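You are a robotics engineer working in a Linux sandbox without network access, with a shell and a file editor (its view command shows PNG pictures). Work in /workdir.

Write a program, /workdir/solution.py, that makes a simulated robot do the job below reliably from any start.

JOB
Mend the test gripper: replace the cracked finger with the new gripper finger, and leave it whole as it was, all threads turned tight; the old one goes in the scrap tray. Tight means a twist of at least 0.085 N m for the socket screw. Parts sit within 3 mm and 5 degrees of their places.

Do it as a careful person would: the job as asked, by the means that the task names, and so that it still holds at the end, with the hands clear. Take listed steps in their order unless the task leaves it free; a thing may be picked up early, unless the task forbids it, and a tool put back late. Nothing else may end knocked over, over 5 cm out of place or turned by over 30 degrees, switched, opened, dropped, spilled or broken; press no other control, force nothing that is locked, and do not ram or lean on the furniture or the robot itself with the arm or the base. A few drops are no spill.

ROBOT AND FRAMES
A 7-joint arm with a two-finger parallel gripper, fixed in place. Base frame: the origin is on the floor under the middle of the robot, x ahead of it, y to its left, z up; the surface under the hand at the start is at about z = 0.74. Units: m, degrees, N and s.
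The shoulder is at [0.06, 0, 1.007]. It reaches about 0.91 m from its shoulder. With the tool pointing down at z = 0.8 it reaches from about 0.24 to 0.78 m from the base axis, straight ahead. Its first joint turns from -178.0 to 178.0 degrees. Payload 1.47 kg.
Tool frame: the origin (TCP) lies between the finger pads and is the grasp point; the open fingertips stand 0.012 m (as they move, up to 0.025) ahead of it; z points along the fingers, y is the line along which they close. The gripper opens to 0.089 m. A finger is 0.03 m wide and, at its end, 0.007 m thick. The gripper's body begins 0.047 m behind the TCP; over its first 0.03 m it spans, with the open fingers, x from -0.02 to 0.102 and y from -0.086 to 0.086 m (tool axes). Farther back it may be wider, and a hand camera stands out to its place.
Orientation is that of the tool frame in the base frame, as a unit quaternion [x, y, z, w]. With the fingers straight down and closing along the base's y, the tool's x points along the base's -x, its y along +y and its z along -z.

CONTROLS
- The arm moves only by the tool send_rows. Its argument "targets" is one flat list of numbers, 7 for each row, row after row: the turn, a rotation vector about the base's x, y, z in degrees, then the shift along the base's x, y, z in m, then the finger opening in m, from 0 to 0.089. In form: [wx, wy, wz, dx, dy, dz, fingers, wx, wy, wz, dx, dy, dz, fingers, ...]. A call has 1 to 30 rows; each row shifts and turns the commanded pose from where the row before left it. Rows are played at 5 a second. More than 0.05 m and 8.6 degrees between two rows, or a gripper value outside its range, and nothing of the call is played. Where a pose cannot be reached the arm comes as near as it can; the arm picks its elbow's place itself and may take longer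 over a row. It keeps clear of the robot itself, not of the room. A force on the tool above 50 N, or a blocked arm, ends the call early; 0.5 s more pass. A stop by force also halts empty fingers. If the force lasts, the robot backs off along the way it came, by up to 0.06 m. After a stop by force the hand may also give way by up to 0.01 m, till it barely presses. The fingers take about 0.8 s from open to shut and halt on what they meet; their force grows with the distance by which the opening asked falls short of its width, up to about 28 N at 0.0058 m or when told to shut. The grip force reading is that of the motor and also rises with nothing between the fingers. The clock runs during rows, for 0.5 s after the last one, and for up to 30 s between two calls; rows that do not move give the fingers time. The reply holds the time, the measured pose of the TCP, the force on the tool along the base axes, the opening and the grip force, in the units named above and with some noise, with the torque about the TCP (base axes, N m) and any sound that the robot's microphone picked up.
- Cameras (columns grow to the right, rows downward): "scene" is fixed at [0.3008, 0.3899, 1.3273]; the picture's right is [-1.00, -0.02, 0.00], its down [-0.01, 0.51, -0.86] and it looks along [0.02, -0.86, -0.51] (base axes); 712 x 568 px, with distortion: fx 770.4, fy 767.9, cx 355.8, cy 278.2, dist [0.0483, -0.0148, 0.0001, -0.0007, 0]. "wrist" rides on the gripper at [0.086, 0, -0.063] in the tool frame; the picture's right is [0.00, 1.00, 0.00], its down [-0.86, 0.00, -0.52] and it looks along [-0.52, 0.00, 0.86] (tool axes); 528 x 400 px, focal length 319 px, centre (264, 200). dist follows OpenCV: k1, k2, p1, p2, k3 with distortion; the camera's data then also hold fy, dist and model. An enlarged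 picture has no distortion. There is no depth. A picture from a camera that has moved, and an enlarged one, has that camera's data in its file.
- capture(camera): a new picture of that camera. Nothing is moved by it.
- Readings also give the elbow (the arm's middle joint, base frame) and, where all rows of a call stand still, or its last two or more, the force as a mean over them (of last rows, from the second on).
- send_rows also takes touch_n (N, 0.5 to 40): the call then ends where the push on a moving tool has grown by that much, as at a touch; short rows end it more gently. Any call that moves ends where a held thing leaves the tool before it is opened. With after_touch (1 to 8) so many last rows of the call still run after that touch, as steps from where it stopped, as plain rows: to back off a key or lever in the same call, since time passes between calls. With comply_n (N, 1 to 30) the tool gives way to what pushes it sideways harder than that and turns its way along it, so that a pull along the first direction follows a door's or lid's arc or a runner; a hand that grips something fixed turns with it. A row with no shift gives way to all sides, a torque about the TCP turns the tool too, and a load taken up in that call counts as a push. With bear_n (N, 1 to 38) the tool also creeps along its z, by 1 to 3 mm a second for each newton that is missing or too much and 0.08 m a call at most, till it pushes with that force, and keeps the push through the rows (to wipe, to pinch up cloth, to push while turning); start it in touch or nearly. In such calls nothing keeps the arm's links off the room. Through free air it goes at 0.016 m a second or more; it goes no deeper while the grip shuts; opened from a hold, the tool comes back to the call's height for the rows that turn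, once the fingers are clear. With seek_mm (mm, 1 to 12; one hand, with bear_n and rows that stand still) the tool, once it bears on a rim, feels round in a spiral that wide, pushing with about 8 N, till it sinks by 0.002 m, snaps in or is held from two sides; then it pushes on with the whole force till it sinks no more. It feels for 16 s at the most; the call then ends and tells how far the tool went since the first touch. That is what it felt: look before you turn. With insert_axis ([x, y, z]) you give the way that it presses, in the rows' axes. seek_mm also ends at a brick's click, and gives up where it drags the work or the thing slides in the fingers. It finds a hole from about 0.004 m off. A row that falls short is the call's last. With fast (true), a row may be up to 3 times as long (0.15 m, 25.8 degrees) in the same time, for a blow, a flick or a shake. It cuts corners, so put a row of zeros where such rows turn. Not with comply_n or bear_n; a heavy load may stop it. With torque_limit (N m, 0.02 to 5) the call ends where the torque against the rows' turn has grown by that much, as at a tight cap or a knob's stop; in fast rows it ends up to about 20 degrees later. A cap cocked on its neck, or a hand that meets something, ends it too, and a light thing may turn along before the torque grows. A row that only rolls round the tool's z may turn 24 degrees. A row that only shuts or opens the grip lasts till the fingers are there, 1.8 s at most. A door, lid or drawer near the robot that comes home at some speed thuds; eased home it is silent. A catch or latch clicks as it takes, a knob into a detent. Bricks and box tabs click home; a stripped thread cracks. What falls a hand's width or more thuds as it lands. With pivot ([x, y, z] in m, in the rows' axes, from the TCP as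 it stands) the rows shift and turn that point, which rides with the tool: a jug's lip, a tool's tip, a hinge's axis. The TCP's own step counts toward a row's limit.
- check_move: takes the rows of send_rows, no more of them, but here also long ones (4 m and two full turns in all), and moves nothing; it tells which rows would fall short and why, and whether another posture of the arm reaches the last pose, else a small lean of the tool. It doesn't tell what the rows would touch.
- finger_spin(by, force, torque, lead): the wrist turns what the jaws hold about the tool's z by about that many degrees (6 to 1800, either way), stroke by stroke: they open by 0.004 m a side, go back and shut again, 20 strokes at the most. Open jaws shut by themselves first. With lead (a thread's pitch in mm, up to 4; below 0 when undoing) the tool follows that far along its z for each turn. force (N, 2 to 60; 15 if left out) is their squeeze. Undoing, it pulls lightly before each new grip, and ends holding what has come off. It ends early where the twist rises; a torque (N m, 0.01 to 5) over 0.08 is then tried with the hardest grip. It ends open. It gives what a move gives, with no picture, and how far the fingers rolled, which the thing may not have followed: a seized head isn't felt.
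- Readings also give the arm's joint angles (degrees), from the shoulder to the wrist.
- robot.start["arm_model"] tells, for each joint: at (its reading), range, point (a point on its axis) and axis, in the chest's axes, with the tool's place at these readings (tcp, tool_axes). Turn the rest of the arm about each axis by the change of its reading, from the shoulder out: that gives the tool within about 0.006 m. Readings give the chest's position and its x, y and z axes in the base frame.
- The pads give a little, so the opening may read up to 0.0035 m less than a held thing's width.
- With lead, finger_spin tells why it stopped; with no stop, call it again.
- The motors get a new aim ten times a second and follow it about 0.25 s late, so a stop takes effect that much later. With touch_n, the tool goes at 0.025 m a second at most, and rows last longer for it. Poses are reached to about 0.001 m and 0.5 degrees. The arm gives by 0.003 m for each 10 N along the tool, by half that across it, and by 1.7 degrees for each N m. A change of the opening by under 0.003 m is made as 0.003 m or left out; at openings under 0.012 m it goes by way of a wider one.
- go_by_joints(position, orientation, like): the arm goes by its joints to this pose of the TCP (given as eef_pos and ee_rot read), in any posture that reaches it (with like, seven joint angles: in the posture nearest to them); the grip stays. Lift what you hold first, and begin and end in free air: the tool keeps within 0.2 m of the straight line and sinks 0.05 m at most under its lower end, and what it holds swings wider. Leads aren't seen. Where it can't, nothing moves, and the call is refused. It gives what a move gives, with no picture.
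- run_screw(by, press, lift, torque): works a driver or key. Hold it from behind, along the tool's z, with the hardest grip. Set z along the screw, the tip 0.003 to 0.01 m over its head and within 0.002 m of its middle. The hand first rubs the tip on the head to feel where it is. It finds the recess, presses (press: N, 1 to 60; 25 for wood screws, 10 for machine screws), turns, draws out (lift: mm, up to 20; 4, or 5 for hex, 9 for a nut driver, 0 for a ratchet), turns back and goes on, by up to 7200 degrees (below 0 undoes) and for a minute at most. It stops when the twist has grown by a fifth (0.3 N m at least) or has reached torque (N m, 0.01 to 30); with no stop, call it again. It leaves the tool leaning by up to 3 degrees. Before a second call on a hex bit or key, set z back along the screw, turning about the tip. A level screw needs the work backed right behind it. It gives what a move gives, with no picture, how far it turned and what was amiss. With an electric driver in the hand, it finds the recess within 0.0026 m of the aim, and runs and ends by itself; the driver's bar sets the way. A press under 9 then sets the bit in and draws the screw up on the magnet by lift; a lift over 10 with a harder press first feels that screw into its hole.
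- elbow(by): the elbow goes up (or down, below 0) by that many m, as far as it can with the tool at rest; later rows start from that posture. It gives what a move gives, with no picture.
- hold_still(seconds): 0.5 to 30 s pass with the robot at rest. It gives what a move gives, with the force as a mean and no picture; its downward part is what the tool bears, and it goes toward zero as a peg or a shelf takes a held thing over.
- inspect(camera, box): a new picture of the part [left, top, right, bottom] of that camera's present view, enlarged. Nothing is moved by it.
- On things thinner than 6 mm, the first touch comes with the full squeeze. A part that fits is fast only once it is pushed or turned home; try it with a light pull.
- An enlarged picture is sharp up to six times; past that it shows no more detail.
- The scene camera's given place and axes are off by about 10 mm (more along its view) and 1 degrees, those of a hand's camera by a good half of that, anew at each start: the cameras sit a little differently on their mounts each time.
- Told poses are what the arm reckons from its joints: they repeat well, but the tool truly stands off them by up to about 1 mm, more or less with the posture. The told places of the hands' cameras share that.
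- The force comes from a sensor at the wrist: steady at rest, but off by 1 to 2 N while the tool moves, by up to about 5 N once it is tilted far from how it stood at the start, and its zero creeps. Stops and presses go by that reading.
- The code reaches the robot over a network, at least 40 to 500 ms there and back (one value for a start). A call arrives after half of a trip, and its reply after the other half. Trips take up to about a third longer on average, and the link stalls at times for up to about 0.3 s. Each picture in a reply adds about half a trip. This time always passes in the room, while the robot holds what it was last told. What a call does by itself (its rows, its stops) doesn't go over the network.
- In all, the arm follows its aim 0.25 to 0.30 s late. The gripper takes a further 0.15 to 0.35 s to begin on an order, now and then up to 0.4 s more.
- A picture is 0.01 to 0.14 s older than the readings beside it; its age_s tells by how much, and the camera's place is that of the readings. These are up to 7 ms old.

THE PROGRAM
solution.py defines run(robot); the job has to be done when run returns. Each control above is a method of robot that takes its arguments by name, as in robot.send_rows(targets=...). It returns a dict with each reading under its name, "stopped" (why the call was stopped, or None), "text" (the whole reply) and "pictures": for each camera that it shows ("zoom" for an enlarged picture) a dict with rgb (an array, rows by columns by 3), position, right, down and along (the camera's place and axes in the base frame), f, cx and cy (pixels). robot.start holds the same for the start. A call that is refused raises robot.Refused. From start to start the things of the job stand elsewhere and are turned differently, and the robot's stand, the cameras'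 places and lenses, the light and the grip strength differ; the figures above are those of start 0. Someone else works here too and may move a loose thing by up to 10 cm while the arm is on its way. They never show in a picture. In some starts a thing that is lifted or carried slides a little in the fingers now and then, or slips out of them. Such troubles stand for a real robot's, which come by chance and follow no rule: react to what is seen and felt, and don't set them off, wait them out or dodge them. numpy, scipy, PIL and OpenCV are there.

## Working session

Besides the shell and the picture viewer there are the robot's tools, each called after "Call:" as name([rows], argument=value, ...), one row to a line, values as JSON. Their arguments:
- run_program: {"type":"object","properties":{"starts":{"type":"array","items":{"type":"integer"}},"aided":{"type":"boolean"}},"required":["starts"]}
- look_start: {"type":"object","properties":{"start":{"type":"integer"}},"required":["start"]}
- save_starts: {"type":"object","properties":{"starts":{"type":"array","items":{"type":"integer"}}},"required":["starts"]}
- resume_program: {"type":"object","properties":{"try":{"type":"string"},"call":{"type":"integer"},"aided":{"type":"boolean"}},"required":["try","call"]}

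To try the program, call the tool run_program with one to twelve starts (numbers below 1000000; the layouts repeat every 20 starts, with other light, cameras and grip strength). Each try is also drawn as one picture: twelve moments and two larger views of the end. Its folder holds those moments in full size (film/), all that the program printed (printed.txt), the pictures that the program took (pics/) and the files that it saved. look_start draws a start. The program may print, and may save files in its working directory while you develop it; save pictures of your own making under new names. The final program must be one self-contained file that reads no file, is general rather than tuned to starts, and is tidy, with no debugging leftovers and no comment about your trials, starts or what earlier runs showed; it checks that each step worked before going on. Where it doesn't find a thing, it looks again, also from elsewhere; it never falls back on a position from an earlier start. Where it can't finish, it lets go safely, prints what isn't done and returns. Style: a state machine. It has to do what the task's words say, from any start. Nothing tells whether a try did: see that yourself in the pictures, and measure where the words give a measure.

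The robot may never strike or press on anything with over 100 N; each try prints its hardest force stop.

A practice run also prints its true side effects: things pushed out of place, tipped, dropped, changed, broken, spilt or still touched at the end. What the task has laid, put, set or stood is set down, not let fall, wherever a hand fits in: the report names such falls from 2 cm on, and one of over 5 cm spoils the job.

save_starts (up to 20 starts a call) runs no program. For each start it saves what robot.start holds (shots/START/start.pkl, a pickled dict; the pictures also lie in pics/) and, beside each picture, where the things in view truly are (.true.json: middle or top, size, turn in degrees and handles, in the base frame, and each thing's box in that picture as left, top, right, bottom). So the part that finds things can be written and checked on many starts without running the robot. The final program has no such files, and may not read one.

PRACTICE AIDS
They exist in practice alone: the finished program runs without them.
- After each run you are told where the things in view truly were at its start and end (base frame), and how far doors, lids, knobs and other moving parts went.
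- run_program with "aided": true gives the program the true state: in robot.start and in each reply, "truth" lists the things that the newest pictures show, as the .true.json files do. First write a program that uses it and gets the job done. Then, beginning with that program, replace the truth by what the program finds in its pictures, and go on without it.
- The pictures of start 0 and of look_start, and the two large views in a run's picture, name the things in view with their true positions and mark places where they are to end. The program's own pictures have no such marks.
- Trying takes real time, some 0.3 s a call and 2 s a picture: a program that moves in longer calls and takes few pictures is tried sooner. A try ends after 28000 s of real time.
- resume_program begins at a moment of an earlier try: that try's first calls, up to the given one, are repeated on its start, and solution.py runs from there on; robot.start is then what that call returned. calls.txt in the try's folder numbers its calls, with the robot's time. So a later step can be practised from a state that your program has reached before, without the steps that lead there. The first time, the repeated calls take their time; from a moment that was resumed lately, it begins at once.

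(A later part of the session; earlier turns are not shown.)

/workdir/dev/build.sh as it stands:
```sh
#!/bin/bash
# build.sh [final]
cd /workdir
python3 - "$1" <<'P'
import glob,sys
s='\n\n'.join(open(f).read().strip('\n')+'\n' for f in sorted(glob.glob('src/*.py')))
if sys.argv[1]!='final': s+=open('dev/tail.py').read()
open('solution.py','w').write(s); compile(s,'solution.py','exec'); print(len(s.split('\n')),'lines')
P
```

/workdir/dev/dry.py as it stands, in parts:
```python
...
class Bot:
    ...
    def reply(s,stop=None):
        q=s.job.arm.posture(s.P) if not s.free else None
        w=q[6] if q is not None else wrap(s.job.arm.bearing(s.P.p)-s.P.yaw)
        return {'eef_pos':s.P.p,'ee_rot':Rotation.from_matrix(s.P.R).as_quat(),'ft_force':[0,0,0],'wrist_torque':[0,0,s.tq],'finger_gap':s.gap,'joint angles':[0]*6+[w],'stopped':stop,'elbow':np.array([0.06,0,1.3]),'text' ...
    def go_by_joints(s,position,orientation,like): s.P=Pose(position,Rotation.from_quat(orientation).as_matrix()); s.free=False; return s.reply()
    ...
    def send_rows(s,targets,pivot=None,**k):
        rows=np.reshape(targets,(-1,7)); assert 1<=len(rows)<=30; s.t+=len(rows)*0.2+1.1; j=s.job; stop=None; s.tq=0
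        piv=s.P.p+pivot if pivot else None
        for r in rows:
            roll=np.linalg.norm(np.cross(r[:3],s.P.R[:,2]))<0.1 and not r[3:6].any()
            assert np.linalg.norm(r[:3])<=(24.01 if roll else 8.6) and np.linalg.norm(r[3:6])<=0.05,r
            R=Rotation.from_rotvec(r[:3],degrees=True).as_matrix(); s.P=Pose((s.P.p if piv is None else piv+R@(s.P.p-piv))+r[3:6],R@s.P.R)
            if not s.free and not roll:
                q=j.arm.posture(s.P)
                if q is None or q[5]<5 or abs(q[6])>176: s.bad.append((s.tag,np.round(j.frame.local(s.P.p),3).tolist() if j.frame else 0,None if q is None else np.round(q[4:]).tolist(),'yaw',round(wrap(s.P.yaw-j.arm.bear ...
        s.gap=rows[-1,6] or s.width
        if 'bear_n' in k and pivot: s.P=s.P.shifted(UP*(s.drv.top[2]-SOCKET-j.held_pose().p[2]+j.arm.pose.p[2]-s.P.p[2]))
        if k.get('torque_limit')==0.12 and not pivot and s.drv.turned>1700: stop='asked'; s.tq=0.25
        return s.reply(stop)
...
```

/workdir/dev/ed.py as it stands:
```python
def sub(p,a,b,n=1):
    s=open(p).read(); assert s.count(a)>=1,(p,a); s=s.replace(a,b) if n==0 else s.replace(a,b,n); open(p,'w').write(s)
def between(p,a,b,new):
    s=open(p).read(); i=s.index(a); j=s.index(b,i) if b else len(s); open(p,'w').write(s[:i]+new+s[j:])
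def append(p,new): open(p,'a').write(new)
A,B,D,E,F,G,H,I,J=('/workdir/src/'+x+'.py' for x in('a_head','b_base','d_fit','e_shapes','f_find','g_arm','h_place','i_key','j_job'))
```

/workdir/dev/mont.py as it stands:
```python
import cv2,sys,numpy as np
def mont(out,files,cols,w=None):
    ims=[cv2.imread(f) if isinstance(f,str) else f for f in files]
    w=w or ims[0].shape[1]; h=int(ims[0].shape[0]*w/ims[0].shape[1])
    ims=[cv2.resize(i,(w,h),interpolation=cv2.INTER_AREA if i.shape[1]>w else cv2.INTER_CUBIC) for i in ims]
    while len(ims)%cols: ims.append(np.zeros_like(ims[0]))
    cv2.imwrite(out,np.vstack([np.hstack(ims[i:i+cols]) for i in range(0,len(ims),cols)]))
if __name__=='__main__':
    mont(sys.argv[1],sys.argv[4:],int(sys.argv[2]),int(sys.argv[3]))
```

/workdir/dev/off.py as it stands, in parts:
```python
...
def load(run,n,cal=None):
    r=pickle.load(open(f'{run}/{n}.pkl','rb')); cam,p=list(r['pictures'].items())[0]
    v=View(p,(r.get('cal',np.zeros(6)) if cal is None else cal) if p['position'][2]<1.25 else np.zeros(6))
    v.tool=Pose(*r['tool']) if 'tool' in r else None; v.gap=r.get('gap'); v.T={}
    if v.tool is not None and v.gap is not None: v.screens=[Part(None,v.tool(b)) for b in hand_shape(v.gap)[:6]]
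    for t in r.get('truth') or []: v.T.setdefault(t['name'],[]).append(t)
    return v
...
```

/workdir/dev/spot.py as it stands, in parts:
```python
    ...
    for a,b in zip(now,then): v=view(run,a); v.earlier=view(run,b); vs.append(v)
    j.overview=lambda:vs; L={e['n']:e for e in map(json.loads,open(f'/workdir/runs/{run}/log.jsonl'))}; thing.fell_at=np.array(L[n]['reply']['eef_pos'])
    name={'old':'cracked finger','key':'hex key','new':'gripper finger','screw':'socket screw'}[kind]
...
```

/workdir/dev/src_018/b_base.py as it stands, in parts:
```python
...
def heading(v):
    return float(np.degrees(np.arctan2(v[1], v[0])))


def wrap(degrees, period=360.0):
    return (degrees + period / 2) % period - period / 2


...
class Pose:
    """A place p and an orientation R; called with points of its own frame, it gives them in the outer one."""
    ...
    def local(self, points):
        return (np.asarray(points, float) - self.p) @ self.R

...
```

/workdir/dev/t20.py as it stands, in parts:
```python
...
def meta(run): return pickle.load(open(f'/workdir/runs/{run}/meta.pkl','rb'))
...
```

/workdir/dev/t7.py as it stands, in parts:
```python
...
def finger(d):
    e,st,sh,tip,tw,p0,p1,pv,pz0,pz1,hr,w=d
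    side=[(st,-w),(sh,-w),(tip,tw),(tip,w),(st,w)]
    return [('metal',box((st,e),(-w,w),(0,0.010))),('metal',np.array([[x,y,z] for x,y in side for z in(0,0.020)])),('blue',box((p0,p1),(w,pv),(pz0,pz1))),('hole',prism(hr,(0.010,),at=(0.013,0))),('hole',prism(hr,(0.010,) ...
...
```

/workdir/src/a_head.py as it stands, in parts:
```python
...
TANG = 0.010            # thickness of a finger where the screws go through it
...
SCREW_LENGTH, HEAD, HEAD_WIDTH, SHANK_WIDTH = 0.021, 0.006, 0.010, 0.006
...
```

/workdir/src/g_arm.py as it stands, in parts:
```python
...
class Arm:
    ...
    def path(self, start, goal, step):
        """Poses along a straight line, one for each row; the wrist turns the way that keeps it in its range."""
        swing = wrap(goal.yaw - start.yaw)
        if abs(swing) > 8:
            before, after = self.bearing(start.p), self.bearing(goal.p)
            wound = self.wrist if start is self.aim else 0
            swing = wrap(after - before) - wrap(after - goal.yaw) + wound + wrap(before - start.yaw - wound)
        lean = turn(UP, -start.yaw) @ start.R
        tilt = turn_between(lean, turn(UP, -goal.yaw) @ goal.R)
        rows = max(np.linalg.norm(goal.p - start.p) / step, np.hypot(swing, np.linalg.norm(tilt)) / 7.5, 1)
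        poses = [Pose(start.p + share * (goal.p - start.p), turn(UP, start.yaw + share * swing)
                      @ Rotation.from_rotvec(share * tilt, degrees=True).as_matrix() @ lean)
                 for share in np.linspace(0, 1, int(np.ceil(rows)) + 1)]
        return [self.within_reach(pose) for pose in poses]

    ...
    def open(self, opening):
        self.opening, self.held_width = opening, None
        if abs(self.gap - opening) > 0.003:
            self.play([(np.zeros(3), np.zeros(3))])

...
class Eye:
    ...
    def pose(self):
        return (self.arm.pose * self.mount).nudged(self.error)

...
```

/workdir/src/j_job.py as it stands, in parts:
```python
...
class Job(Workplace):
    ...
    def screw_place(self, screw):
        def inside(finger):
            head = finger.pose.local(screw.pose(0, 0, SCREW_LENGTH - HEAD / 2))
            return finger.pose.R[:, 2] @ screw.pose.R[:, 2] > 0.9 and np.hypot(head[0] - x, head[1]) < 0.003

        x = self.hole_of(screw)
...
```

```bash
cd /workdir; export OMP_NUM_THREADS=1; for k in old new screw; do NEAR=1 N=8 timeout 280 python3 dev/rec.py $k 14 0 4 7 9 2>&1 | cut -c1-210; done
```

```text
old Counter({'ok': 52, "fetch_stray the hand cannot get at the cracked finger ['fetch_stray458']": 4}) Counter({2: 52}) bad 0 tmax 2
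4 [160, 33, 16] y69 up[-0.1, 1.0, 0.0] [] fetch_stray the hand cannot get at the cracked finger ['fetch_stray458'] [] nbad 0 2s
4 [-4, -39, 17] y160 up[-0.1, -1.0, 0.0] [] fetch_stray the hand cannot get at the cracked finger ['fetch_stray458'] [] nbad 0 2s
7 [-109, 66, 21] y-94 up[-0.1, 0.0, 1.0] [] fetch_stray the hand cannot get at the cracked finger ['fetch_stray458'] [] nbad 0 2s
7 [26, 138, 11] y7 up[-0.1, -1.0, 0.0] [] fetch_stray the hand cannot get at the cracked finger ['fetch_stray458'] [] nbad 0 2s
multiprocessing.pool.RemoteTraceback: 
"""
Traceback (most recent call last):
  File "/workdir/dev/rec.py", line 37, in one
    bot.tag=state.__name__; state=state()
                                  ~~~~~^^
  File "<string>", line 440, in fetch_new
  File "<string>", line 470, in lay_anew
  File "<string>", line 211, in lay
  File "<string>", line 147, in travel
  File "<string>", line 81, in move
  File "<string>", line 35, in play
  File "<string>", line 26, in send_rows
AssertionError: [ 2.33147989e+00  5.43595119e+00  6.26433483e+00 -6.97766240e-03
 -3.32039868e-03  1.47948366e-03  0.00000000e+00]
"""

The above exception was the direct cause of the following exception:

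Traceback (most recent call last):
  File "/workdir/dev/rec.py", line 46, in <module>
    with Pool(2) as pool: R=sum(pool.map(one,list(map(int,sys.argv[3:])) or range(20),1),[])
                                ~~~~~~~~^^^^^^^^^^^^^^^^^^^^^^^^^^^^^^^^^^^^^^^^^^^^^^^^
AssertionError: [ 2.33147989e+00  5.43595119e+00  6.26433483e+00 -6.97766240e-03
 -3.32039868e-03  1.47948366e-03  0.00000000e+00]
screw Counter({'ok': 36, "fetch_stray the hand cannot get at the rear screw ['fetch_stray458']": 11, "fetch_stray the hand cannot get at the front screw ['fetch_stray458']": 9}) Counter({3: 35, 2: 1}) bad 2 tma
0 [-3, -71, 4] y-137 up[0.0, 1.0, 0.1] ['fetch', 'fetch', 'inser'] ok [('fetch_stray', [-0.116, -0.137, 0.027], None, 'yaw', 161, 'z', [-0.19, 0.22, -0.96], 'r', np.float64(0.471), 'w', np.float64(0.526), 0)] n
0 [129, -29, 10] y-166 up[0.0, 1.0, 0.1] [] fetch_stray the hand cannot get at the front screw ['fetch_stray458'] [] nbad 0 12s
4 [-109, 18, 10] y154 up[0.0, 1.0, 0.1] ['fetch', 'fetch', 'inser'] ok [('fetch_stray', [-0.128, 0.013, 0.046], None, 'yaw', -160, 'z', [0.05, -0.13, -0.99], 'r', np.float64(0.43), 'w', np.float64(0.421), 0)] n
4 [-62, -21, 10] y-156 up[0.0, 1.0, 0.1] [] fetch_stray the hand cannot get at the rear screw ['fetch_stray458'] [] nbad 0 8s
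4 [-11, 39, 16] y-51 up[0.0, 0.0, -1.0] [] fetch_stray the hand cannot get at the front screw ['fetch_stray458'] [] nbad 0 10s
4 [-82, 132, 4] y55 up[0.0, 1.0, 0.1] [] fetch_stray the hand cannot get at the rear screw ['fetch_stray458'] [] nbad 0 10s
4 [-22, 42, 10] y91 up[0.0, 1.0, 0.1] [] fetch_stray the hand cannot get at the rear screw ['fetch_stray458'] [] nbad 0 11s
4 [-29, 44, 10] y-54 up[0.0, 1.0, 0.1] [] fetch_stray the hand cannot get at the rear screw ['fetch_stray458'] [] nbad 0 10s
```

```bash
cd /workdir; python3 - <<'P'
exec(open('/workdir/dev/ed.py').read())
sub(G,'np.hypot(swing, np.linalg.norm(tilt)) / 7.5','(abs(swing) + np.linalg.norm(tilt)) / 7.5')
P
dev/build.sh; grep -B7 -A7 "did not go" runs/020_start15/notes.txt | cut -c1-150; echo; awk '/Dropped/{f=1} f' runs/020_start26/notes.txt | head -22 | cut -c1-170; export OMP_NUM_THREADS=1; NEAR=1 N=6 timeout 280 python3 dev/rec.py new 14 0 4 7 9 2>&1 | cut -c1-210
```

```text
2106 lines
[58 t99]    take the hex key hold [-0.1, -0.0, 93.4] [-0.3, 0.0] pitch 2 true centre [-0.6, -0.7, 42.4]
[59 t101] UNDO
[62 t104]    fit_held [0.3, -0.1, 98.9] was [-0.1, -0.0, 93.4] lean [-0.6, -0.0] q0.94 true centre [-0.4, -0.7, 47.7]
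[64 t109]    gauge_key [0.7, -0.1, 98.2]
[66 t111]    aim [-12.9, 0.2, 44.0] q0.99
[70 t116]    swing -75 stiff True tip [-0.6, 0.1, 0.0] F[0.1, 0.3, -0.6]
[76 t124]    swing -75 stiff False tip [1.7, -0.6, 1.8] F[-0.4, 0.9, 3.5]
[77 t125] !! Trouble the key did not go into the front screw q0.99 s0.99
[77 t125] UNDO
[80 t128]    fit_held [2.2, -0.2, 98.2] was [0.7, -0.1, 98.2] lean [-1.7, -0.0] q0.78 true centre [-0.5, -0.2, 49.3]
[82 t133]    gauge_key [1.2, -0.2, 100.2]
[84 t135]    aim [-12.8, -0.1, 44.0] q0.93
[88 t140]    swing -75 stiff True tip [0.1, 0.2, -2.1] F[0.3, 0.6, -0.8]
[97 t151]    swing -75 stiff False tip [0.1, 0.1, -3.8] F[-2.0, 0.5, 1.9]
[98 t152]    swing -40 stiff True tip [-0.1, -0.1, -4.0] F[-0.2, 0.8, 1.0]
--
[357 t614]    swing -75 stiff False tip [-0.4, 0.5, -1.9] F[-2.1, -1.6, 4.5]
[358 t617]    swing -75 stiff False tip [0.5, 1.3, -2.1] F[-1.6, 1.4, 3.9]
[359 t619]    swing -75 stiff False tip [1.3, 1.0, -2.1] F[0.3, 2.2, 3.2]
[360 t622]    swing -75 stiff False tip [1.0, -0.0, -2.6] F[1.1, 0.3, 5.1]
[361 t625]    swing 75 stiff False tip [1.2, 0.8, -2.2] F[0.9, 2.0, 3.4]
[362 t628]    swing 75 stiff False tip [0.4, 1.0, -2.2] F[-1.0, 1.8, 4.7]
[371 t643]    swing -75 stiff False tip [-0.0, -0.2, 1.9] F[-3.3, -1.0, 2.7]
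[372 t644] !! Trouble the key did not go into the front screw q0.86 s0.99
[372 t644] TIGHTEN
[375 t647]    fit_held [0.3, -0.9, 98.7] was [-0.6, -1.3, 93.0] lean [-0.3, 0.0] q0.95 true centre [0.5, 0.2, 47.6]
[377 t652]    gauge_key [0.3, -0.9, 98.7]
[379 t654]    aim [-13.3, -0.1, 48.3] q1.00
[386 t663]    swing -75 stiff False tip [0.0, 0.5, -4.1] F[-2.0, 0.3, 2.5]
[387 t665]    swing -40 stiff False tip [0.3, 0.6, -4.1] F[-1.5, 0.5, 4.2]
[388 t671]    swing -181 stiff False tip [0.4, -0.3, -4.7] F[-1.1, 0.6, 4.6]

[233 t410] !! Dropped it slipped out of the fingers q0.89 s0.90
[233 t410] EMPTY_HAND
[240 t428] CHECK_THING
[245 t437]    spot the rear screw [-186.5, 7.7, 6.0] y-41 n72
[249 t447]    locate the rear screw mid [-181.0, 10.0, 2.7] true [-182.4, 9.2, 4.0] tilt 80 up [-0.0, 0.98, 0.19] y-77.0 q0.85
[249 t447]    screw_place astray
[249 t447] FETCH_STRAY
[254 t470]    take the rear screw hold [17.4, 0.0, 25.0] [-56.3, -0.0] pitch 0 true centre [5.8, -0.9, 21.8]
[259 t480]    lay [-170.0, 20.4, 2.9] y-180
[259 t480] CHECK_THING
[264 t488]    locate the rear screw mid [-168.6, 9.4, 4.0] true [-170.4, 9.9, 4.0] tilt 80 up [-0.0, -0.99, 0.17] y179.3 q0.91
[264 t488]    screw_place astray
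[264 t488] FETCH_STRAY
[270 t503]    take the rear screw hold [-6.0, 0.0, 39.9] [-15.2, -0.0] pitch 65 true centre [-8.9, -0.5, 29.6]
[271 t505] INSERT_SCREW
[274 t516]    confirm the new finger [-100.2, -202.0, 0.0] y-119.6 q0.93
[277 t521]    probe -11.9
[278 t521]    confirm the new finger [-100.2, -202.0, 0.0] y-119.6 q0.95
[280 t524] CHECK_THING
[286 t535]    locate the rear screw mid [-103.8, -211.7, 10.1] true [-105.7, -210.9, 10.0] tilt 0 up [0.0, 0.0, 1.0] y-59.6 q0.97
[286 t535]    screw_place astray
[286 t535] FETCH_STRAY
new Counter({'ok': 52, "fetch_new the hand cannot get at the new finger ['fetch_new440']": 4}) Counter({1: 35, 2: 12, 0: 5}) bad 0 tmax 3
4 [161, 33, 16] y69 up[-0.1, 1.0, 0.0] [] fetch_new the hand cannot get at the new finger ['fetch_new440'] [] nbad 0 2s
4 [-4, -39, 17] y160 up[-0.1, -1.0, 0.0] [] fetch_new the hand cannot get at the new finger ['fetch_new440'] [] nbad 0 1s
7 [-109, 66, 21] y-94 up[-0.1, 0.0, 1.0] [] fetch_new the hand cannot get at the new finger ['fetch_new440'] [] nbad 0 1s
7 [26, 139, 11] y7 up[-0.1, -1.0, 0.0] [] fetch_new the hand cannot get at the new finger ['fetch_new440'] [] nbad 0 1s
```

```bash
cd /workdir; python3 - <<'P'
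exec(open('/workdir/dev/ed.py').read())
sub(J,'''            return finger.pose.R[:, 2] @ screw.pose.R[:, 2] > 0.9 and np.hypot(head[0] - x, head[1]) < 0.003
''','''            upright = finger.pose.R[:, 2] @ screw.pose.R[:, 2] > 0.9
            return upright and np.hypot(head[0] - x, head[1]) < 0.006 and head[2] < TANG + SCREW_LENGTH - HEAD - 0.001
''')
import json,glob,numpy as np
for run in sorted(glob.glob('/workdir/runs/020*'))[:6]:
    L=[json.loads(l) for l in open(run+'/log.jsonl')]
    for i,e in enumerate(L):
        if e['tag']=='tighten' and e['args'].get('torque_limit')==0.12 and 'pivot' not in e['args'] and e['reply']['stopped']:
            out=[]
            for f in L[i:i+6]:
                r=f['reply']
                if 'joint angles' not in r: break
                out.append(f"{r['joint angles'][6]-e['reply']['joint angles'][6]:.1f}:{r['wrist_torque'][2]}")
            print(run[-8:],e['n'],' '.join(out))
P
```

```text
_start15 424 0.0:0.0 3.6:0.0 7.5:0.01 11.0:0.2 5.6:0.0 5.4:0.01
_start15 480 0.0:0.0 3.9:0.0 7.7:0.01 11.1:0.07 14.4:0.26 9.7:0.0
_start17 358 0.0:-0.01 4.0:-0.01 8.1:0.01 11.9:0.2 6.2:-0.01 6.8:-0.01
_start17 415 0.0:0.0 4.0:0.0 7.5:0.14 11.0:0.2 5.7:-0.01 6.5:0.0
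_start19 365 0.0:0.01 3.8:0.01 7.6:0.01 10.8:0.18 14.5:0.24 9.5:0.01
_start19 430 0.0:0.01 3.6:0.0 7.4:0.06 10.6:0.25 5.4:0.01 5.8:0.0
0_start2 379 0.0:0.0 3.9:0.01 7.6:0.16 11.7:0.18 15.9:0.23 9.8:0.01
0_start2 433 0.0:0.0 3.8:0.0 7.5:0.02 11.3:0.19 15.4:0.23 9.6:-0.01
_start26 438 0.0:0.03 3.7:0.03 7.3:0.11 11.1:0.25 6.0:0.03 5.8:0.02
_start26 491 0.0:0.03 3.7:0.02 7.3:0.04 11.0:0.26 5.6:0.03 5.4:0.03
0_start4 360 0.0:0.01 3.9:0.02 7.5:0.02 10.9:0.25 5.7:0.01 6.3:0.01
0_start4 413 0.0:0.0 3.6:0.02 7.1:0.15 10.8:0.26 5.6:0.02 5.9:0.01
```

```bash
cd /workdir; cat runs/01[789]*/notes.txt runs/020*/notes.txt | grep heard | sed 's/.*heard/heard/' | sort | uniq -c; dev/build.sh; python3 - <<'P'
import json,glob,numpy as np,collections
mx=collections.defaultdict(list)
for run in sorted(glob.glob('/workdir/runs/019*')+glob.glob('/workdir/runs/020*')):
    for l in open(run+'/log.jsonl'):
        e=json.loads(l); r=e['reply']
        if 'ft_force' in r: mx[e['tag']].append((float(np.linalg.norm(r['ft_force'])),run[-11:],e['n']))
for k,v in mx.items(): print(k,[(round(a,1),b,c) for a,b,c in sorted(v)[-3:]])
P
```

```text
      2 heard: thud
2107 lines
find_gripper [(1.2, '/020_start4', 4), (2.1, '019_start48', 4), (2.5, '019_start54', 4)]
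calibrate [(1.2, '020_start45', 12), (1.5, '019_start45', 12), (1.8, '019_start48', 12)]
survey [(1.9, '019_start48', 23), (2.3, '019_start54', 24), (2.4, '019_start54', 22)]
turn_new [(1.3, '019_start45', 78), (1.3, '019_start55', 37), (1.5, '019_start52', 41)]
check_thing [(1.6, '019_start46', 432), (1.7, '019_start52', 481), (1.8, '019_start59', 458)]
take_key [(1.3, '/020_start5', 327), (1.4, '019_start52', 340), (1.5, '/020_start4', 300)]
undo [(5.8, '019_start49', 99), (5.8, '020_start17', 142), (5.8, '020_start45', 81)]
stow_key [(1.8, '019_start52', 471), (1.8, '/020_start5', 190), (2.8, '020_start41', 158)]
take_screw [(2.5, '020_start26', 198), (2.6, '019_start54', 203), (2.7, '020_start17', 215)]
insert_screw [(1.4, '019_start59', 206), (1.4, '/020_start5', 217), (1.4, '020_start46', 212)]
empty_hand [(0.7, '019_start47', 229), (0.8, '019_start45', 280), (1.1, '020_start26', 235)]
clear_hand [(1.3, '019_start52', 490), (1.4, '019_start52', 489), (1.4, '/020_start5', 474)]
take_old [(2.5, '019_start54', 233), (2.7, '019_start54', 235), (2.7, '019_start54', 237)]
scrap_old [(1.7, '019_start52', 283), (1.7, '019_start59', 258), (1.9, '019_start59', 260)]
take_new [(2.0, '020_start41', 260), (2.3, '019_start54', 255), (2.4, '019_start54', 257)]
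fit_new [(4.1, '019_start48', 277), (4.2, '020_start26', 351), (4.3, '/020_start2', 298)]
tighten [(5.4, '019_start54', 371), (5.5, '019_start50', 317), (5.5, '020_start17', 379)]
fetch_stray [(1.6, '020_start26', 269), (1.6, '020_start26', 267), (1.8, '020_start45', 350)]
finish [(1.3, '/020_start5', 469), (1.3, '019_start59', 462), (1.4, '/020_start5', 471)]
```

Call:
run_program(starts=[2,9,15,19,26,41,45,46,47,55,5,17], aided=true)

```text
start 2: the program ran to its end; ended at 1046 s after 565 calls; force stops 0; side effects: none; picture: runs/021_start2/film.png
truly, at the start (base frame, m): gripper finger middle [0.43, 0.16, 0.75], turned 113.0 degrees; socket screw middle [0.426, 0.336, 0.773], turned -45.0 degrees; socket screw middle [0.408, 0.317, 0.773], turned -45.0 degrees; cracked finger middle [0.389, 0.302, 0.778], turned -45.0 degrees; scrap top [0.258, 0.456, 0.744], turned -45.0 degrees; hex key middle [0.572, 0.228, 0.797], turned -14.0 degrees; tool block middle [0.548, 0.235, 0.756], turned -14.0 degrees; scrap tray middle [0.258, 0.456, 0.754], turned -45.0 degrees
truly, at the end (base frame, m): 
tighten: the key did not go into the rear screw
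tighten: the key did not go into the rear screw
tighten: the key did not go into the rear screw
tighten: the key did not go into the rear screw
tighten: the key did not go into the rear screw
tighten: the key did not go into the rear screw
tighten: the key did not go into the rear screw
tighten: the key did not go into the rear screw
tighten: the key did not go into the rear screw
tighten: the key did not go into the rear screw
not done: the rear screw is not tight in the new finger
not done: the hex key is not back in its block
t 1046.3 calls 565

start 9: the program ran to its end; ended at 1057 s after 533 calls; force stops 0; side effects: none; picture: runs/021_start9/film.png
truly, at the start (base frame, m): gripper finger middle [0.575, 0.046, 0.75], turned -171.0 degrees; socket screw middle [0.568, 0.265, 0.773], turned -45.0 degrees; socket screw middle [0.549, 0.247, 0.773], turned -45.0 degrees; cracked finger middle [0.531, 0.232, 0.778], turned -45.0 degrees; scrap top [0.4, 0.385, 0.744], turned -45.0 degrees; motor driver middle [0.18, 0.442, 0.753], turned -45.0 degrees; plug-in relay middle [0.258, 0.477, 0.758], turned -45.0 degrees; motor driver middle [0.131, 0.491, 0.755], turned -45.0 degrees; plug-in relay middle [0.306, 0.525, 0.758], turned -45.0 degrees; scrap tray middle [0.4, 0.385, 0.754], turned -45.0 degrees; processor card middle [0.371, 0.58, 0.776], turned -45.0 degrees; card stand middle [0.373, 0.582, 0.748], turned -45.0 degrees
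truly, at the end (base frame, m): gripper finger middle [0.531, 0.231, 0.778], turned -44.0 degrees; socket screw middle [0.568, 0.265, 0.773], turned -179.0 degrees; socket screw middle [0.549, 0.247, 0.773], turned -145.0 degrees; cracked finger middle [0.395, 0.394, 0.754], turned -47.0 degrees; scrap top [0.394, 0.391, 0.744], turned -47.0 degrees; hex key middle [0.729, 0.181, 0.797], turned -34.0 degrees; tool block middle [0.706, 0.194, 0.756], turned -35.0 degrees; scrap tray middle [0.394, 0.391, 0.754], turned -47.0 degrees; leaflet middle [0.788, 0.391, 0.873], turned -59.0 degrees
undo: the key does not stand where it was left
done
t 1056.7 calls 533

start 15: the program ran to its end; ended at 819 s after 457 calls; force stops 0; side effects: none; picture: runs/021_start15/film.png
truly, at the start (base frame, m): gripper finger middle [0.548, 0.119, 0.75], turned -86.0 degrees; socket screw middle [0.568, 0.336, 0.773], turned -45.0 degrees; socket screw middle [0.549, 0.317, 0.773], turned -45.0 degrees; cracked finger middle [0.531, 0.302, 0.778], turned -45.0 degrees; scrap top [0.4, 0.456, 0.744], turned -45.0 degrees; scrap tray middle [0.4, 0.456, 0.754], turned -45.0 degrees; plug-in relay middle [0.258, 0.548, 0.758], turned -45.0 degrees; hex key middle [0.664, 0.152, 0.797], turned -48.0 degrees; plug-in relay middle [0.306, 0.596, 0.758], turned -45.0 degrees; tool block middle [0.648, 0.173, 0.756], turned -48.0 degrees
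truly, at the end (base frame, m): gripper finger middle [0.531, 0.302, 0.778], turned -45.0 degrees; socket screw middle [0.568, 0.336, 0.773], turned -169.0 degrees; socket screw middle [0.549, 0.317, 0.773], turned -40.0 degrees; cracked finger middle [0.4, 0.457, 0.754], turned -45.0 degrees; scrap top [0.4, 0.456, 0.744], turned -45.0 degrees; hex key middle [0.665, 0.15, 0.797], turned 130.0 degrees; tool block middle [0.647, 0.172, 0.756], turned -49.0 degrees; scrap tray middle [0.4, 0.456, 0.754], turned -45.0 degrees; leaflet middle [0.73, 0.614, 0.873], turned -52.0 degrees
turn_new: the new finger was not where it had been
done
t 819.3 calls 457

start 19: the program ran to its end; ended at 753 s after 454 calls; force stops 0; side effects: none; picture: runs/021_start19/film.png
truly, at the start (base frame, m): gripper finger middle [0.559, 0.039, 0.75], turned 123.0 degrees; socket screw middle [0.568, 0.194, 0.773], turned -45.0 degrees; socket screw middle [0.549, 0.176, 0.773], turned -45.0 degrees; cracked finger middle [0.531, 0.161, 0.778], turned -45.0 degrees; scrap top [0.4, 0.315, 0.744], turned -45.0 degrees; plug-in relay middle [0.258, 0.407, 0.758], turned -45.0 degrees; motor driver middle [0.18, 0.371, 0.753], turned -45.0 degrees; motor driver middle [0.131, 0.421, 0.755], turned -45.0 degrees; plug-in relay middle [0.306, 0.455, 0.758], turned -45.0 degrees; processor card middle [0.371, 0.509, 0.776], turned -45.0 degrees; scrap tray middle [0.4, 0.315, 0.754], turned -45.0 degrees; card stand middle [0.373, 0.511, 0.748], turned -45.0 degrees
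truly, at the end (base frame, m): gripper finger middle [0.531, 0.161, 0.778], turned -45.0 degrees; socket screw middle [0.568, 0.194, 0.773], turned -174.0 degrees; socket screw middle [0.549, 0.176, 0.773], turned -58.0 degrees; cracked finger middle [0.401, 0.315, 0.754], turned -44.0 degrees; scrap top [0.4, 0.315, 0.744], turned -45.0 degrees; hex key middle [0.754, 0.178, 0.797], turned 151.0 degrees; scrap tray middle [0.4, 0.315, 0.754], turned -45.0 degrees; tool block middle [0.732, 0.19, 0.756], turned -28.0 degrees; leaflet middle [0.774, 0.426, 0.873], turned -41.0 degrees; plug-in relay middle [0.258, 0.407, 0.758], turned -45.0 degrees
tighten: the key did not go into the front screw
done
t 752.5 calls 454

start 26: the program ran to its end; ended at 830 s after 464 calls; force stops 0; side effects: none; picture: runs/021_start26/film.png
truly, at the start (base frame, m): gripper finger middle [0.474, 0.246, 0.75], turned -57.0 degrees; socket screw middle [0.462, 0.442, 0.773], turned -45.0 degrees; socket screw middle [0.443, 0.424, 0.773], turned -45.0 degrees; cracked finger middle [0.425, 0.408, 0.778], turned -45.0 degrees; scrap top [0.293, 0.562, 0.744], turned -45.0 degrees; hex key middle [0.577, 0.338, 0.797], turned -48.0 degrees
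truly, at the end (base frame, m): gripper finger middle [0.425, 0.408, 0.778], turned -44.0 degrees; socket screw middle [0.462, 0.442, 0.773], turned -147.0 degrees; socket screw middle [0.443, 0.424, 0.773], turned 178.0 degrees; cracked finger middle [0.293, 0.564, 0.754], turned -45.0 degrees; scrap top [0.293, 0.562, 0.744], turned -45.0 degrees; hex key middle [0.577, 0.339, 0.797], turned -48.0 degrees; tool block middle [0.561, 0.358, 0.756], turned -48.0 degrees; scrap tray middle [0.293, 0.562, 0.754], turned -45.0 degrees; leaflet middle [0.616, 0.619, 0.873], turned -46.0 degrees; plug-in relay middle [0.152, 0.654, 0.758], turned -45.0 degrees
done
t 830.0 calls 464

start 41: the program ran to its end; ended at 725 s after 427 calls; force stops 0; side effects: none; picture: runs/021_start41/film.png
truly, at the start (base frame, m): gripper finger middle [0.332, 0.534, 0.75], turned -96.0 degrees; socket screw middle [0.214, 0.639, 0.773], turned 0.0 degrees; socket screw middle [0.214, 0.613, 0.773], turned 0.0 degrees; cracked finger middle [0.212, 0.589, 0.778], turned 0.0 degrees; scrap top [0.01, 0.605, 0.744], turned 0.0 degrees
truly, at the end (base frame, m): gripper finger middle [0.212, 0.589, 0.778], turned 0.0 degrees; socket screw middle [0.214, 0.639, 0.773], turned -116.0 degrees; socket screw middle [0.214, 0.613, 0.773], turned -179.0 degrees; cracked finger middle [0.008, 0.607, 0.754], turned 0.0 degrees; scrap top [0.01, 0.605, 0.744], turned 0.0 degrees; hex key middle [0.359, 0.66, 0.797], turned -8.0 degrees; tool block middle [0.334, 0.666, 0.756], turned -8.0 degrees; scrap tray middle [0.01, 0.605, 0.754], turned 0.0 degrees; leaflet middle [0.268, 0.922, 0.873], turned 12.0 degrees
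done
t 724.5 calls 427

start 45: the program ran to its end; ended at 850 s after 492 calls; force stops 0; side effects: none; picture: runs/021_start45/film.png
truly, at the start (base frame, m): gripper finger middle [0.475, 0.235, 0.75], turned -126.0 degrees; socket screw middle [0.426, 0.407, 0.773], turned -45.0 degrees; socket screw middle [0.408, 0.388, 0.773], turned -45.0 degrees; cracked finger middle [0.389, 0.373, 0.778], turned -45.0 degrees; scrap top [0.258, 0.527, 0.744], turned -45.0 degrees; scrap tray middle [0.258, 0.527, 0.754], turned -45.0 degrees; plug-in relay middle [0.117, 0.619, 0.758], turned -45.0 degrees; plug-in relay middle [0.165, 0.667, 0.758], turned -45.0 degrees; hex key middle [0.536, 0.279, 0.797], turned -41.0 degrees; processor card middle [0.229, 0.722, 0.776], turned -45.0 degrees; tool block middle [0.517, 0.297, 0.756], turned -41.0 degrees; card stand middle [0.231, 0.723, 0.748], turned -45.0 degrees
truly, at the end (base frame, m): gripper finger middle [0.39, 0.373, 0.778], turned -44.0 degrees; socket screw middle [0.426, 0.407, 0.773], turned 159.0 degrees; socket screw middle [0.408, 0.388, 0.773], turned 162.0 degrees; cracked finger middle [0.259, 0.528, 0.754], turned -45.0 degrees; scrap top [0.258, 0.527, 0.744], turned -45.0 degrees; hex key middle [0.537, 0.28, 0.797], turned -42.0 degrees; tool block middle [0.517, 0.297, 0.756], turned -42.0 degrees; scrap tray middle [0.258, 0.527, 0.754], turned -45.0 degrees; leaflet middle [0.646, 0.539, 0.873], turned -43.0 degrees
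take_key: it slipped out of the fingers
done
t 850.2 calls 492

start 46: the program ran to its end; ended at 935 s after 498 calls; force stops 0; side effects: none; picture: runs/021_start46/film.png
truly, at the start (base frame, m): gripper finger middle [0.474, 0.246, 0.75], turned -57.0 degrees; socket screw middle [0.462, 0.442, 0.773], turned -45.0 degrees; socket screw middle [0.443, 0.424, 0.773], turned -45.0 degrees; cracked finger middle [0.425, 0.408, 0.778], turned -45.0 degrees; scrap top [0.293, 0.562, 0.744], turned -45.0 degrees; motor driver middle [0.074, 0.619, 0.753], turned -45.0 degrees; plug-in relay middle [0.152, 0.654, 0.758], turned -45.0 degrees; scrap tray middle [0.293, 0.562, 0.754], turned -45.0 degrees; plug-in relay middle [0.2, 0.702, 0.758], turned -45.0 degrees; processor card middle [0.265, 0.757, 0.776], turned -45.0 degrees; card stand middle [0.267, 0.759, 0.748], turned -45.0 degrees
truly, at the end (base frame, m): gripper finger middle [0.425, 0.408, 0.778], turned -44.0 degrees; socket screw middle [0.462, 0.442, 0.773], turned 128.0 degrees; socket screw middle [0.443, 0.424, 0.773], turned 149.0 degrees; cracked finger middle [0.294, 0.564, 0.754], turned -46.0 degrees; scrap top [0.293, 0.562, 0.744], turned -45.0 degrees; hex key middle [0.58, 0.339, 0.797], turned -48.0 degrees; tool block middle [0.561, 0.358, 0.756], turned -48.0 degrees; scrap tray middle [0.293, 0.562, 0.754], turned -45.0 degrees; leaflet middle [0.616, 0.619, 0.873], turned -46.0 degrees
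insert_screw: it slipped out of the fingers
done
t 934.8 calls 498

start 47: the program ran to its end; ended at 947 s after 466 calls; force stops 0; side effects: none; picture: runs/021_start47/film.png
truly, at the start (base frame, m): gripper finger middle [0.118, -0.479, 0.75], turned -153.0 degrees; socket screw middle [0.3, -0.462, 0.773], turned -135.0 degrees; socket screw middle [0.282, -0.443, 0.773], turned -135.0 degrees; cracked finger middle [0.267, -0.425, 0.778], turned -135.0 degrees; scrap top [0.421, -0.294, 0.744], turned -135.0 degrees; motor driver middle [0.477, -0.074, 0.753], turned -135.0 degrees; plug-in relay middle [0.513, -0.152, 0.758], turned -135.0 degrees; motor driver middle [0.527, -0.025, 0.755], turned -135.0 degrees; plug-in relay middle [0.561, -0.2, 0.758], turned -135.0 degrees; scrap tray middle [0.421, -0.294, 0.754], turned -135.0 degrees; motor driver middle [0.576, 0.025, 0.753], turned -135.0 degrees; processor card middle [0.615, -0.265, 0.776], turned -135.0 degrees
truly, at the end (base frame, m): gripper finger middle [0.267, -0.425, 0.778], turned -134.0 degrees; socket screw middle [0.3, -0.462, 0.773], turned 84.0 degrees; socket screw middle [0.282, -0.443, 0.773], turned 155.0 degrees; cracked finger middle [0.421, -0.296, 0.754], turned -135.0 degrees; scrap top [0.421, -0.294, 0.744], turned -135.0 degrees; hex key middle [0.225, -0.645, 0.797], turned 61.0 degrees; scrap tray middle [0.421, -0.294, 0.754], turned -135.0 degrees; tool block middle [0.236, -0.621, 0.756], turned -119.0 degrees; leaflet middle [0.575, -0.56, 0.873], turned -143.0 degrees
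done
t 946.4 calls 466

start 55: the program ran to its end; ended at 775 s after 452 calls; force stops 0; side effects: none; picture: runs/021_start55/film.png
truly, at the start (base frame, m): gripper finger middle [0.548, 0.119, 0.75], turned -86.0 degrees; socket screw middle [0.568, 0.336, 0.773], turned -45.0 degrees; socket screw middle [0.549, 0.317, 0.773], turned -45.0 degrees; cracked finger middle [0.531, 0.302, 0.778], turned -45.0 degrees; scrap top [0.4, 0.456, 0.744], turned -45.0 degrees; hex key middle [0.664, 0.152, 0.797], turned -48.0 degrees
truly, at the end (base frame, m): gripper finger middle [0.531, 0.302, 0.778], turned -45.0 degrees; socket screw middle [0.568, 0.336, 0.773], turned 171.0 degrees; socket screw middle [0.549, 0.317, 0.773], turned 137.0 degrees; cracked finger middle [0.4, 0.458, 0.754], turned -45.0 degrees; scrap top [0.4, 0.456, 0.744], turned -45.0 degrees; hex key middle [0.664, 0.154, 0.797], turned -49.0 degrees; tool block middle [0.647, 0.172, 0.756], turned -49.0 degrees; scrap tray middle [0.4, 0.456, 0.754], turned -45.0 degrees
done
t 775.0 calls 452

start 5: the program ran to its end; ended at 838 s after 499 calls; force stops 0; side effects: none; picture: runs/021_start5/film.png
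truly, at the start (base frame, m): gripper finger middle [0.475, 0.235, 0.75], turned -126.0 degrees; socket screw middle [0.426, 0.407, 0.773], turned -45.0 degrees; socket screw middle [0.408, 0.388, 0.773], turned -45.0 degrees; cracked finger middle [0.389, 0.373, 0.778], turned -45.0 degrees; scrap top [0.258, 0.527, 0.744], turned -45.0 degrees; hex key middle [0.536, 0.279, 0.797], turned -41.0 degrees; tool block middle [0.517, 0.297, 0.756], turned -41.0 degrees; leaflet middle [0.646, 0.539, 0.873], turned -43.0 degrees
truly, at the end (base frame, m): gripper finger middle [0.39, 0.373, 0.779], turned -44.0 degrees; socket screw middle [0.426, 0.407, 0.778], turned -35.0 degrees; socket screw middle [0.408, 0.388, 0.778], turned -112.0 degrees; cracked finger middle [0.259, 0.527, 0.754], turned -46.0 degrees; scrap top [0.258, 0.527, 0.744], turned -45.0 degrees; tool block middle [0.517, 0.296, 0.756], turned -42.0 degrees; hex key middle [0.192, 0.293, 0.748], turned -95.0 degrees; scrap tray middle [0.258, 0.527, 0.754], turned -45.0 degrees; leaflet middle [0.646, 0.539, 0.873], turned -43.0 degrees; plug-in relay middle [0.117, 0.619, 0.758], turned -45.0 degrees
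turn_new: the fingers did not get hold of the new finger
check_thing: the new finger is not where it seemed to be
insert_screw: it slipped out of the fingers
tighten: the key did not go into the front screw
tighten: the key did not go into the front screw
tighten: the key did not go into the front screw
tighten: the key did not go into the front screw
tighten: the key did not go into the front screw
tighten: the key did not go into the front screw
tighten: the key did not go into the front screw
tighten: the key did not go into the front screw
tighten: the key did not go into the front screw
tighten: the key did not go into the front screw
not done: the front screw is not tight in the new finger
not done: the rear screw is not tight in the new finger
not done: the hex key is not back in its block
t 837.5 calls 499

start 17: the program ran to its end; ended at 767 s after 437 calls; force stops 0; side effects: none; picture: runs/021_start17/film.png
truly, at the start (base frame, m): gripper finger middle [0.38, -0.199, 0.75], turned -119.0 degrees; socket screw middle [0.539, -0.014, 0.773], turned -90.0 degrees; socket screw middle [0.513, -0.014, 0.773], turned -90.0 degrees; cracked finger middle [0.489, -0.011, 0.778], turned -90.0 degrees; scrap top [0.505, 0.19, 0.744], turned -90.0 degrees; hex key middle [0.624, -0.189, 0.797], turned -91.0 degrees; scrap tray middle [0.505, 0.19, 0.754], turned -90.0 degrees; tool block middle [0.626, -0.163, 0.756], turned -91.0 degrees
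truly, at the end (base frame, m): gripper finger middle [0.489, -0.012, 0.778], turned -90.0 degrees; socket screw middle [0.539, -0.014, 0.773], turned 141.0 degrees; socket screw middle [0.513, -0.014, 0.773], turned 82.0 degrees; cracked finger middle [0.507, 0.191, 0.754], turned -91.0 degrees; scrap top [0.505, 0.19, 0.744], turned -90.0 degrees; hex key middle [0.625, -0.187, 0.797], turned -93.0 degrees; scrap tray middle [0.505, 0.19, 0.754], turned -90.0 degrees; tool block middle [0.625, -0.163, 0.756], turned -92.0 degrees; leaflet middle [0.829, -0.002, 0.873], turned -85.0 degrees; plug-in relay middle [0.47, 0.355, 0.758], turned -90.0 degrees
done
t 767.1 calls 437
```

```bash
cd /workdir; cp solution.py dev/sol_021.py; echo == 2; grep -B16 -A9 -m1 "did not go" runs/021_start2/notes.txt | cut -c1-150; echo == 5; grep -B22 -A8 -m1 "did not go" runs/021_start5/notes.txt | cut -c1-170
```

```text
== 2
[402 t754]    swing -75 stiff False tip [0.1, 0.4, -0.1] F[-1.9, -0.4, 3.0]
[411 t768]    swing -75 stiff False tip [-0.1, 0.3, -0.5] F[0.2, -0.1, 5.0]
[419 t781]    swing -75 stiff False tip [-0.7, 0.6, -0.4] F[-1.0, 1.2, 2.6]
[425 t792]    swing -75 stiff False tip [-0.1, 0.5, -0.6] F[0.3, 0.2, 2.2]
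[432 t804]    swing -75 stiff False tip [-0.6, 0.6, -0.8] F[0.2, 0.9, 3.8]
[433 t807]    swing -75 stiff False tip [-0.1, 1.1, -1.1] F[-0.4, 1.6, 2.7]
[434 t810]    swing -75 stiff False tip [0.3, 0.9, -1.3] F[0.1, 2.1, 3.2]
[435 t813]    swing -75 stiff False tip [0.6, 0.4, -1.4] F[1.8, 0.7, 3.6]
[436 t816]    swing 75 stiff False tip [0.4, 0.8, -1.3] F[0.5, 1.6, 3.8]
[437 t818]    swing 75 stiff False tip [0.0, 0.6, -1.1] F[-0.5, 0.6, 3.5]
[442 t831]    swing -75 stiff False tip [-0.0, 0.5, -1.1] F[-1.5, -0.9, 4.0]
[443 t834]    swing -75 stiff False tip [-0.1, 0.6, -1.6] F[-2.1, 1.2, 4.1]
[444 t836]    swing -75 stiff False tip [0.1, 1.1, -1.7] F[-0.2, 2.2, 3.5]
[445 t839]    swing -75 stiff False tip [0.3, 0.8, -1.9] F[0.1, 1.3, 5.0]
[446 t842]    swing 75 stiff False tip [0.2, 1.2, -1.7] F[-0.3, 1.1, 4.7]
[447 t845]    swing 75 stiff False tip [0.2, 0.6, -1.6] F[-0.2, 0.1, 4.4]
[449 t851] !! Trouble the key did not go into the rear screw q0.81 s0.87
[449 t851] TIGHTEN
[452 t853]    fit_held [0.6, -0.3, 105.4] was [0.3, -0.4, 96.6] lean [-0.6, 0.0] q0.92 true centre [0.9, 0.7, 54.7]
[454 t859]    gauge_key [0.5, -0.3, 105.6]
[456 t860]    aim [12.2, 0.6, 48.6] q0.95
[463 t870]    swing -75 stiff False tip [0.3, -0.2, -5.4] F[0.2, 0.2, 4.3]
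[464 t872]    swing -40 stiff False tip [0.3, 0.2, -5.5] F[0.5, 0.4, 3.9]
[465 t873] !! Trouble the key did not go into the rear screw q0.95 s0.87
[465 t873] TIGHTEN
[468 t878]    fit_held [-0.4, -0.3, 110.0] was [0.5, -0.3, 105.6] lean [-0.2, -0.0] q0.98 true centre [-0.3, 0.2, 58.8]
== 5
[325 t582]    take the new finger hold [41.1, 0.0, 31.5] [0.0, -0.0] pitch 0 true centre [1.8, -2.6, 21.5]
[326 t584] FIT_NEW
[329 t586]    fit_held [38.4, -0.1, 33.1] was [41.1, 0.0, 31.5] lean [-0.0, -0.0] q0.85 true centre [1.8, -3.5, 21.6]
[339 t601] CHECK_THING
[344 t609]    locate the new finger mid [-36.3, 2.6, 39.1] true [-36.6, 3.3, 39.0] tilt 2 up [0.03, 0.0, 1.0] y0.3 q0.90
[344 t609]    new_place channel
[344 t609] CHECK_THING
[348 t616]    locate the front screw mid [-12.6, 0.4, 38.4] true [-13.3, 0.9, 38.0] tilt 0 up [0.03, 0.0, 1.0] y0.3 q0.97
[348 t616]    screw_place started
[348 t616] CHECK_THING
[352 t622]    locate the rear screw mid [13.3, 0.2, 38.1] true [12.9, 1.4, 38.0] tilt 0 up [0.03, 0.0, 1.0] y0.3 q0.98
[352 t622]    screw_place started
[352 t622] TAKE_KEY
[356 t630]    measure_screws [[0.2, 0.2, 4.4], [0.0, -0.0, 4.4]]  yaw 45.46
[358 t634]    confirm the key's block [-2.2, -141.6, 0.0] y-87.8 q0.88
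[359 t634]    see_standing_key lean [-0.7, 1.9] s0.76 q0.97 true tilt 2
[367 t644]    take the hex key hold [-0.2, 0.0, 92.7] [-0.1, -0.0] pitch 2 true centre [-1.0, -1.0, 41.6]
[368 t646] TIGHTEN
[371 t651]    fit_held [-0.1, -0.6, 92.9] was [-0.2, 0.0, 92.7] lean [-0.0, -0.0] q0.94 true centre [0.4, -0.0, 42.3]
[373 t656]    gauge_key [-1.1, -0.5, 94.9]
[375 t657]    aim [-13.3, 0.4, 48.4] q0.88
[379 t663]    swing -75 stiff False tip [0.1, -0.5, -5.8] F[1.9, 0.6, 2.5]
[380 t664] !! Trouble the key did not go into the front screw q0.88 s0.76
[380 t664] TIGHTEN
[383 t667]    fit_held [-1.3, -0.7, 94.7] was [-1.1, -0.5, 94.9] lean [-0.0, -0.0] q0.96 true centre [-0.4, -0.3, 41.3]
[385 t672]    gauge_key [-1.4, -0.7, 94.8]
[387 t673]    aim [-13.2, 0.1, 48.4] q0.91
[390 t678]    swing -75 stiff False tip [-0.6, -0.3, -5.7] F[0.8, 1.1, 0.4]
[391 t679] !! Trouble the key did not go into the front screw q0.91 s0.76
[391 t679] TIGHTEN
[394 t682]    fit_held [-1.0, -0.2, 94.8] was [-1.4, -0.7, 94.8] lean [-0.2, -0.0] q0.95 true centre [0.2, 0.6, 41.5]
```

```bash
cd /workdir; cat > dev/fl.py <<'P'
# fl.py RUN a b : TCP in the fixture frame
exec(open('/workdir/dev/off.py').read())
run=sys.argv[1]; m=pickle.load(open(f'/workdir/runs/{run}/meta.pkl','rb')); F=Pose(*m['looks'][-1]['frame'])
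for l in open(f'/workdir/runs/{run}/log.jsonl'):
    e=json.loads(l); r=e['reply']
    if int(sys.argv[2])<=e['n']<=int(sys.argv[3]) and 'eef_pos' in r:
        R=Rotation.from_quat(r['ee_rot']).as_matrix(); opt=' '.join(f'{k[:4]}={v}' for k,v in e['args'].items() if k not in('targets','pivot','insert_axis'))
        T=[f"{np.round(F.local(t['centre'])*1000).astype(int).tolist()} y{wrap(t['yaw']-F.yaw):.0f} t{t['tilt']}" for t in r.get('truth') or [] if sys.argv[4:] and sys.argv[4] in t['name']]
        print(e['n'],e['tag'][:8],f"r{len(e['args'].get('targets',[]))//7}",opt,np.round(F.local(r['eef_pos'])*1000,1).tolist(),f"y{wrap(heading(R[:,0])-F.yaw):.1f} p{np.degrees(np.arccos(min(1,-R[2,2]))):.0f}",'F',np.round(r['ft_force']@F.R,1).tolist(),f"g{r['finger_gap']*1000:.1f}",'STOP' if r['stopped'] else '',*T)
P
python3 dev/fl.py 021_start5 324 340 "gripper finger"; grep -h -B3 "new_place channel" runs/02[01]*/notes.txt runs/019*/notes.txt | grep locate | awk '{print $8,$9,$10,"|",$12,$13,$14,$16}' | tr -d '[],' | tr '\n' ';'; echo; for r in runs/02[01]* runs/019*; do awk '/FIT_NEW/{a=substr($1,2)} /CHECK_THING/{if(a){printf "%d ", substr($1,2)-a; a=0}}' $r/notes.txt; done
```

```text
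324 take_new r6 touc=4 [-166.1, -145.7, 31.4] y-44.2 p0 F [1.1, 0.9, -0.4] g35.5  [-162, -144, 10] y-133 t0
325 take_new r1  [-166.1, -145.7, 31.5] y-44.2 p0 F [1.2, 0.6, -0.2] g19.9  [-163, -145, 10] y-134 t0
326 take_new r4 touc=9 [-166.6, -145.5, 47.1] y-44.2 p0 F [1.1, 0.3, -1.3] g19.9  [-164, -144, 26] y-134 t0
327 fit_new r10  [-51.0, -50.3, 79.6] y-0.2 p0 F [1.1, 0.9, -1.2] g19.9  [-49, -47, 58] y-90 t1
330 fit_new r5  [-39.7, 0.6, 77.1] y-0.2 p0 F [0.9, 0.8, -1.0] g19.9  [-38, 3, 56] y-90 t1
331 fit_new r1  [-39.2, -0.8, 76.9] y0.3 p0 F [1.1, 0.7, -0.9] g19.9  [-37, 3, 56] y-89 t0
332 fit_new r1  [-39.8, 0.5, 77.6] y0.3 p0 F [1.2, 0.5, -0.8] g19.9  [-38, 3, 56] y-89 t0
333 fit_new r1  [-39.4, -0.8, 77.2] y0.3 p0 F [1.3, 0.6, -0.9] g19.9  [-37, 3, 56] y-89 t0
334 fit_new r1  [-39.9, 0.2, 76.9] y0.3 p0 F [1.0, 0.6, -1.2] g19.9  [-38, 3, 55] y-89 t0
335 fit_new r1  [-39.9, 0.1, 77.0] y0.3 p0 F [1.0, 0.6, -1.3] g19.9  [-38, 3, 56] y-89 t0
336 fit_new r8 touc=3 [-39.0, -0.4, 62.3] y0.3 p0 F [0.9, 0.3, -0.8] g19.9 STOP [-37, 3, 41] y-89 t0
337 fit_new r4 touc=3 [-38.0, 0.0, 62.1] y0.3 p0 F [0.2, 0.9, -0.7] g19.9 STOP [-37, 3, 41] y-89 t1
338 fit_new r1  [-37.9, 0.0, 62.2] y0.3 p0 F [1.0, 0.6, -0.3] g26.4  [-37, 3, 39] y-89 t2
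339 fit_new r3  [-37.6, -0.1, 112.1] y0.3 p0 F [1.9, 0.3, 0.3] g26.4  [-37, 3, 39] y-89 t2
340 check_th r1  [-38.3, -0.1, 112.0] y0.3 p0 F [0.9, 0.4, -0.1] g88.8  [-37, 3, 39] y-89 t2
-37.0 1.9 37.2 | -37.4 2.5 38.0 0;-37.1 2.0 38.0 | -37.6 1.8 38.0 0;-37.0 2.2 38.0 | -37.4 2.0 38.0 0;-37.5 2.2 38.3 | -36.7 2.7 38.0 0;-37.4 2.6 37.6 | -38.9 2.5 38.0 0;-37.0 2.3 37.5 | -37.1 3.3 38.0 0;-37.0 2.0 37.7 | -36.6 2.0 38.0 0;-37.0 2.2 37.2 | -36.8 1.4 38.0 0;-36.9 2.2 37.6 | -35.9 2.6 38.0 0;-37.1 2.4 38.5 | -36.6 3.0 38.0 0;-37.1 2.1 37.3 | -36.7 2.8 38.0 0;-37.2 2.0 37.7 | -37.5 2.5 38.0 0;-37.0 1.8 37.6 | -37.6 1.1 38.0 0;-37.2 2.7 37.6 | -37.5 2.1 38.0 0;-37.1 2.2 37.9 | -36.5 2.9 38.0 0;-37.6 2.4 37.3 | -38.9 2.6 38.0 0;-37.1 2.5 37.2 | -36.8 2.2 38.0 0;-37.0 2.5 38.5 | -36.6 3.1 38.0 0;-37.1 2.3 37.9 | -36.6 1.8 38.0 0;-36.9 2.3 38.0 | -36.0 2.8 38.0 0;-36.3 2.6 39.1 | -36.6 3.3 39.0 2;-37.2 2.5 37.8 | -36.8 2.4 38.0 0;-37.7 2.1 37.9 | -37.4 2.3 38.0 0;-37.0 2.6 38.0 | -36.1 2.5 38.0 0;-37.9 2.2 37.7 | -37.6 1.5 38.0 0;-37.2 2.6 37.4 | -37.3 2.6 38.0 0;-37.1 2.7 37.5 | -37.1 1.8 38.0 0;-37.3 2.0 37.8 | -37.0 2.3 38.0 0;-37.0 2.6 37.8 | -37.1 2.9 38.0 0;-37.0 2.6 37.9 | -36.1 2.9 38.0 0;-37.3 2.6 37.6 | -37.2 2.9 38.0 0;-37.0 2.4 37.6 | -37.3 1.9 38.0 0;-37.0 2.1 38.4 | -35.7 2.3 38.0 0;
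10 13 9 14 10 9 9 9 9 9 9 11 9 9 9 10 9 9 9 12 13 10 10 9 12 9 10 9 9 13 9 9 9 
```

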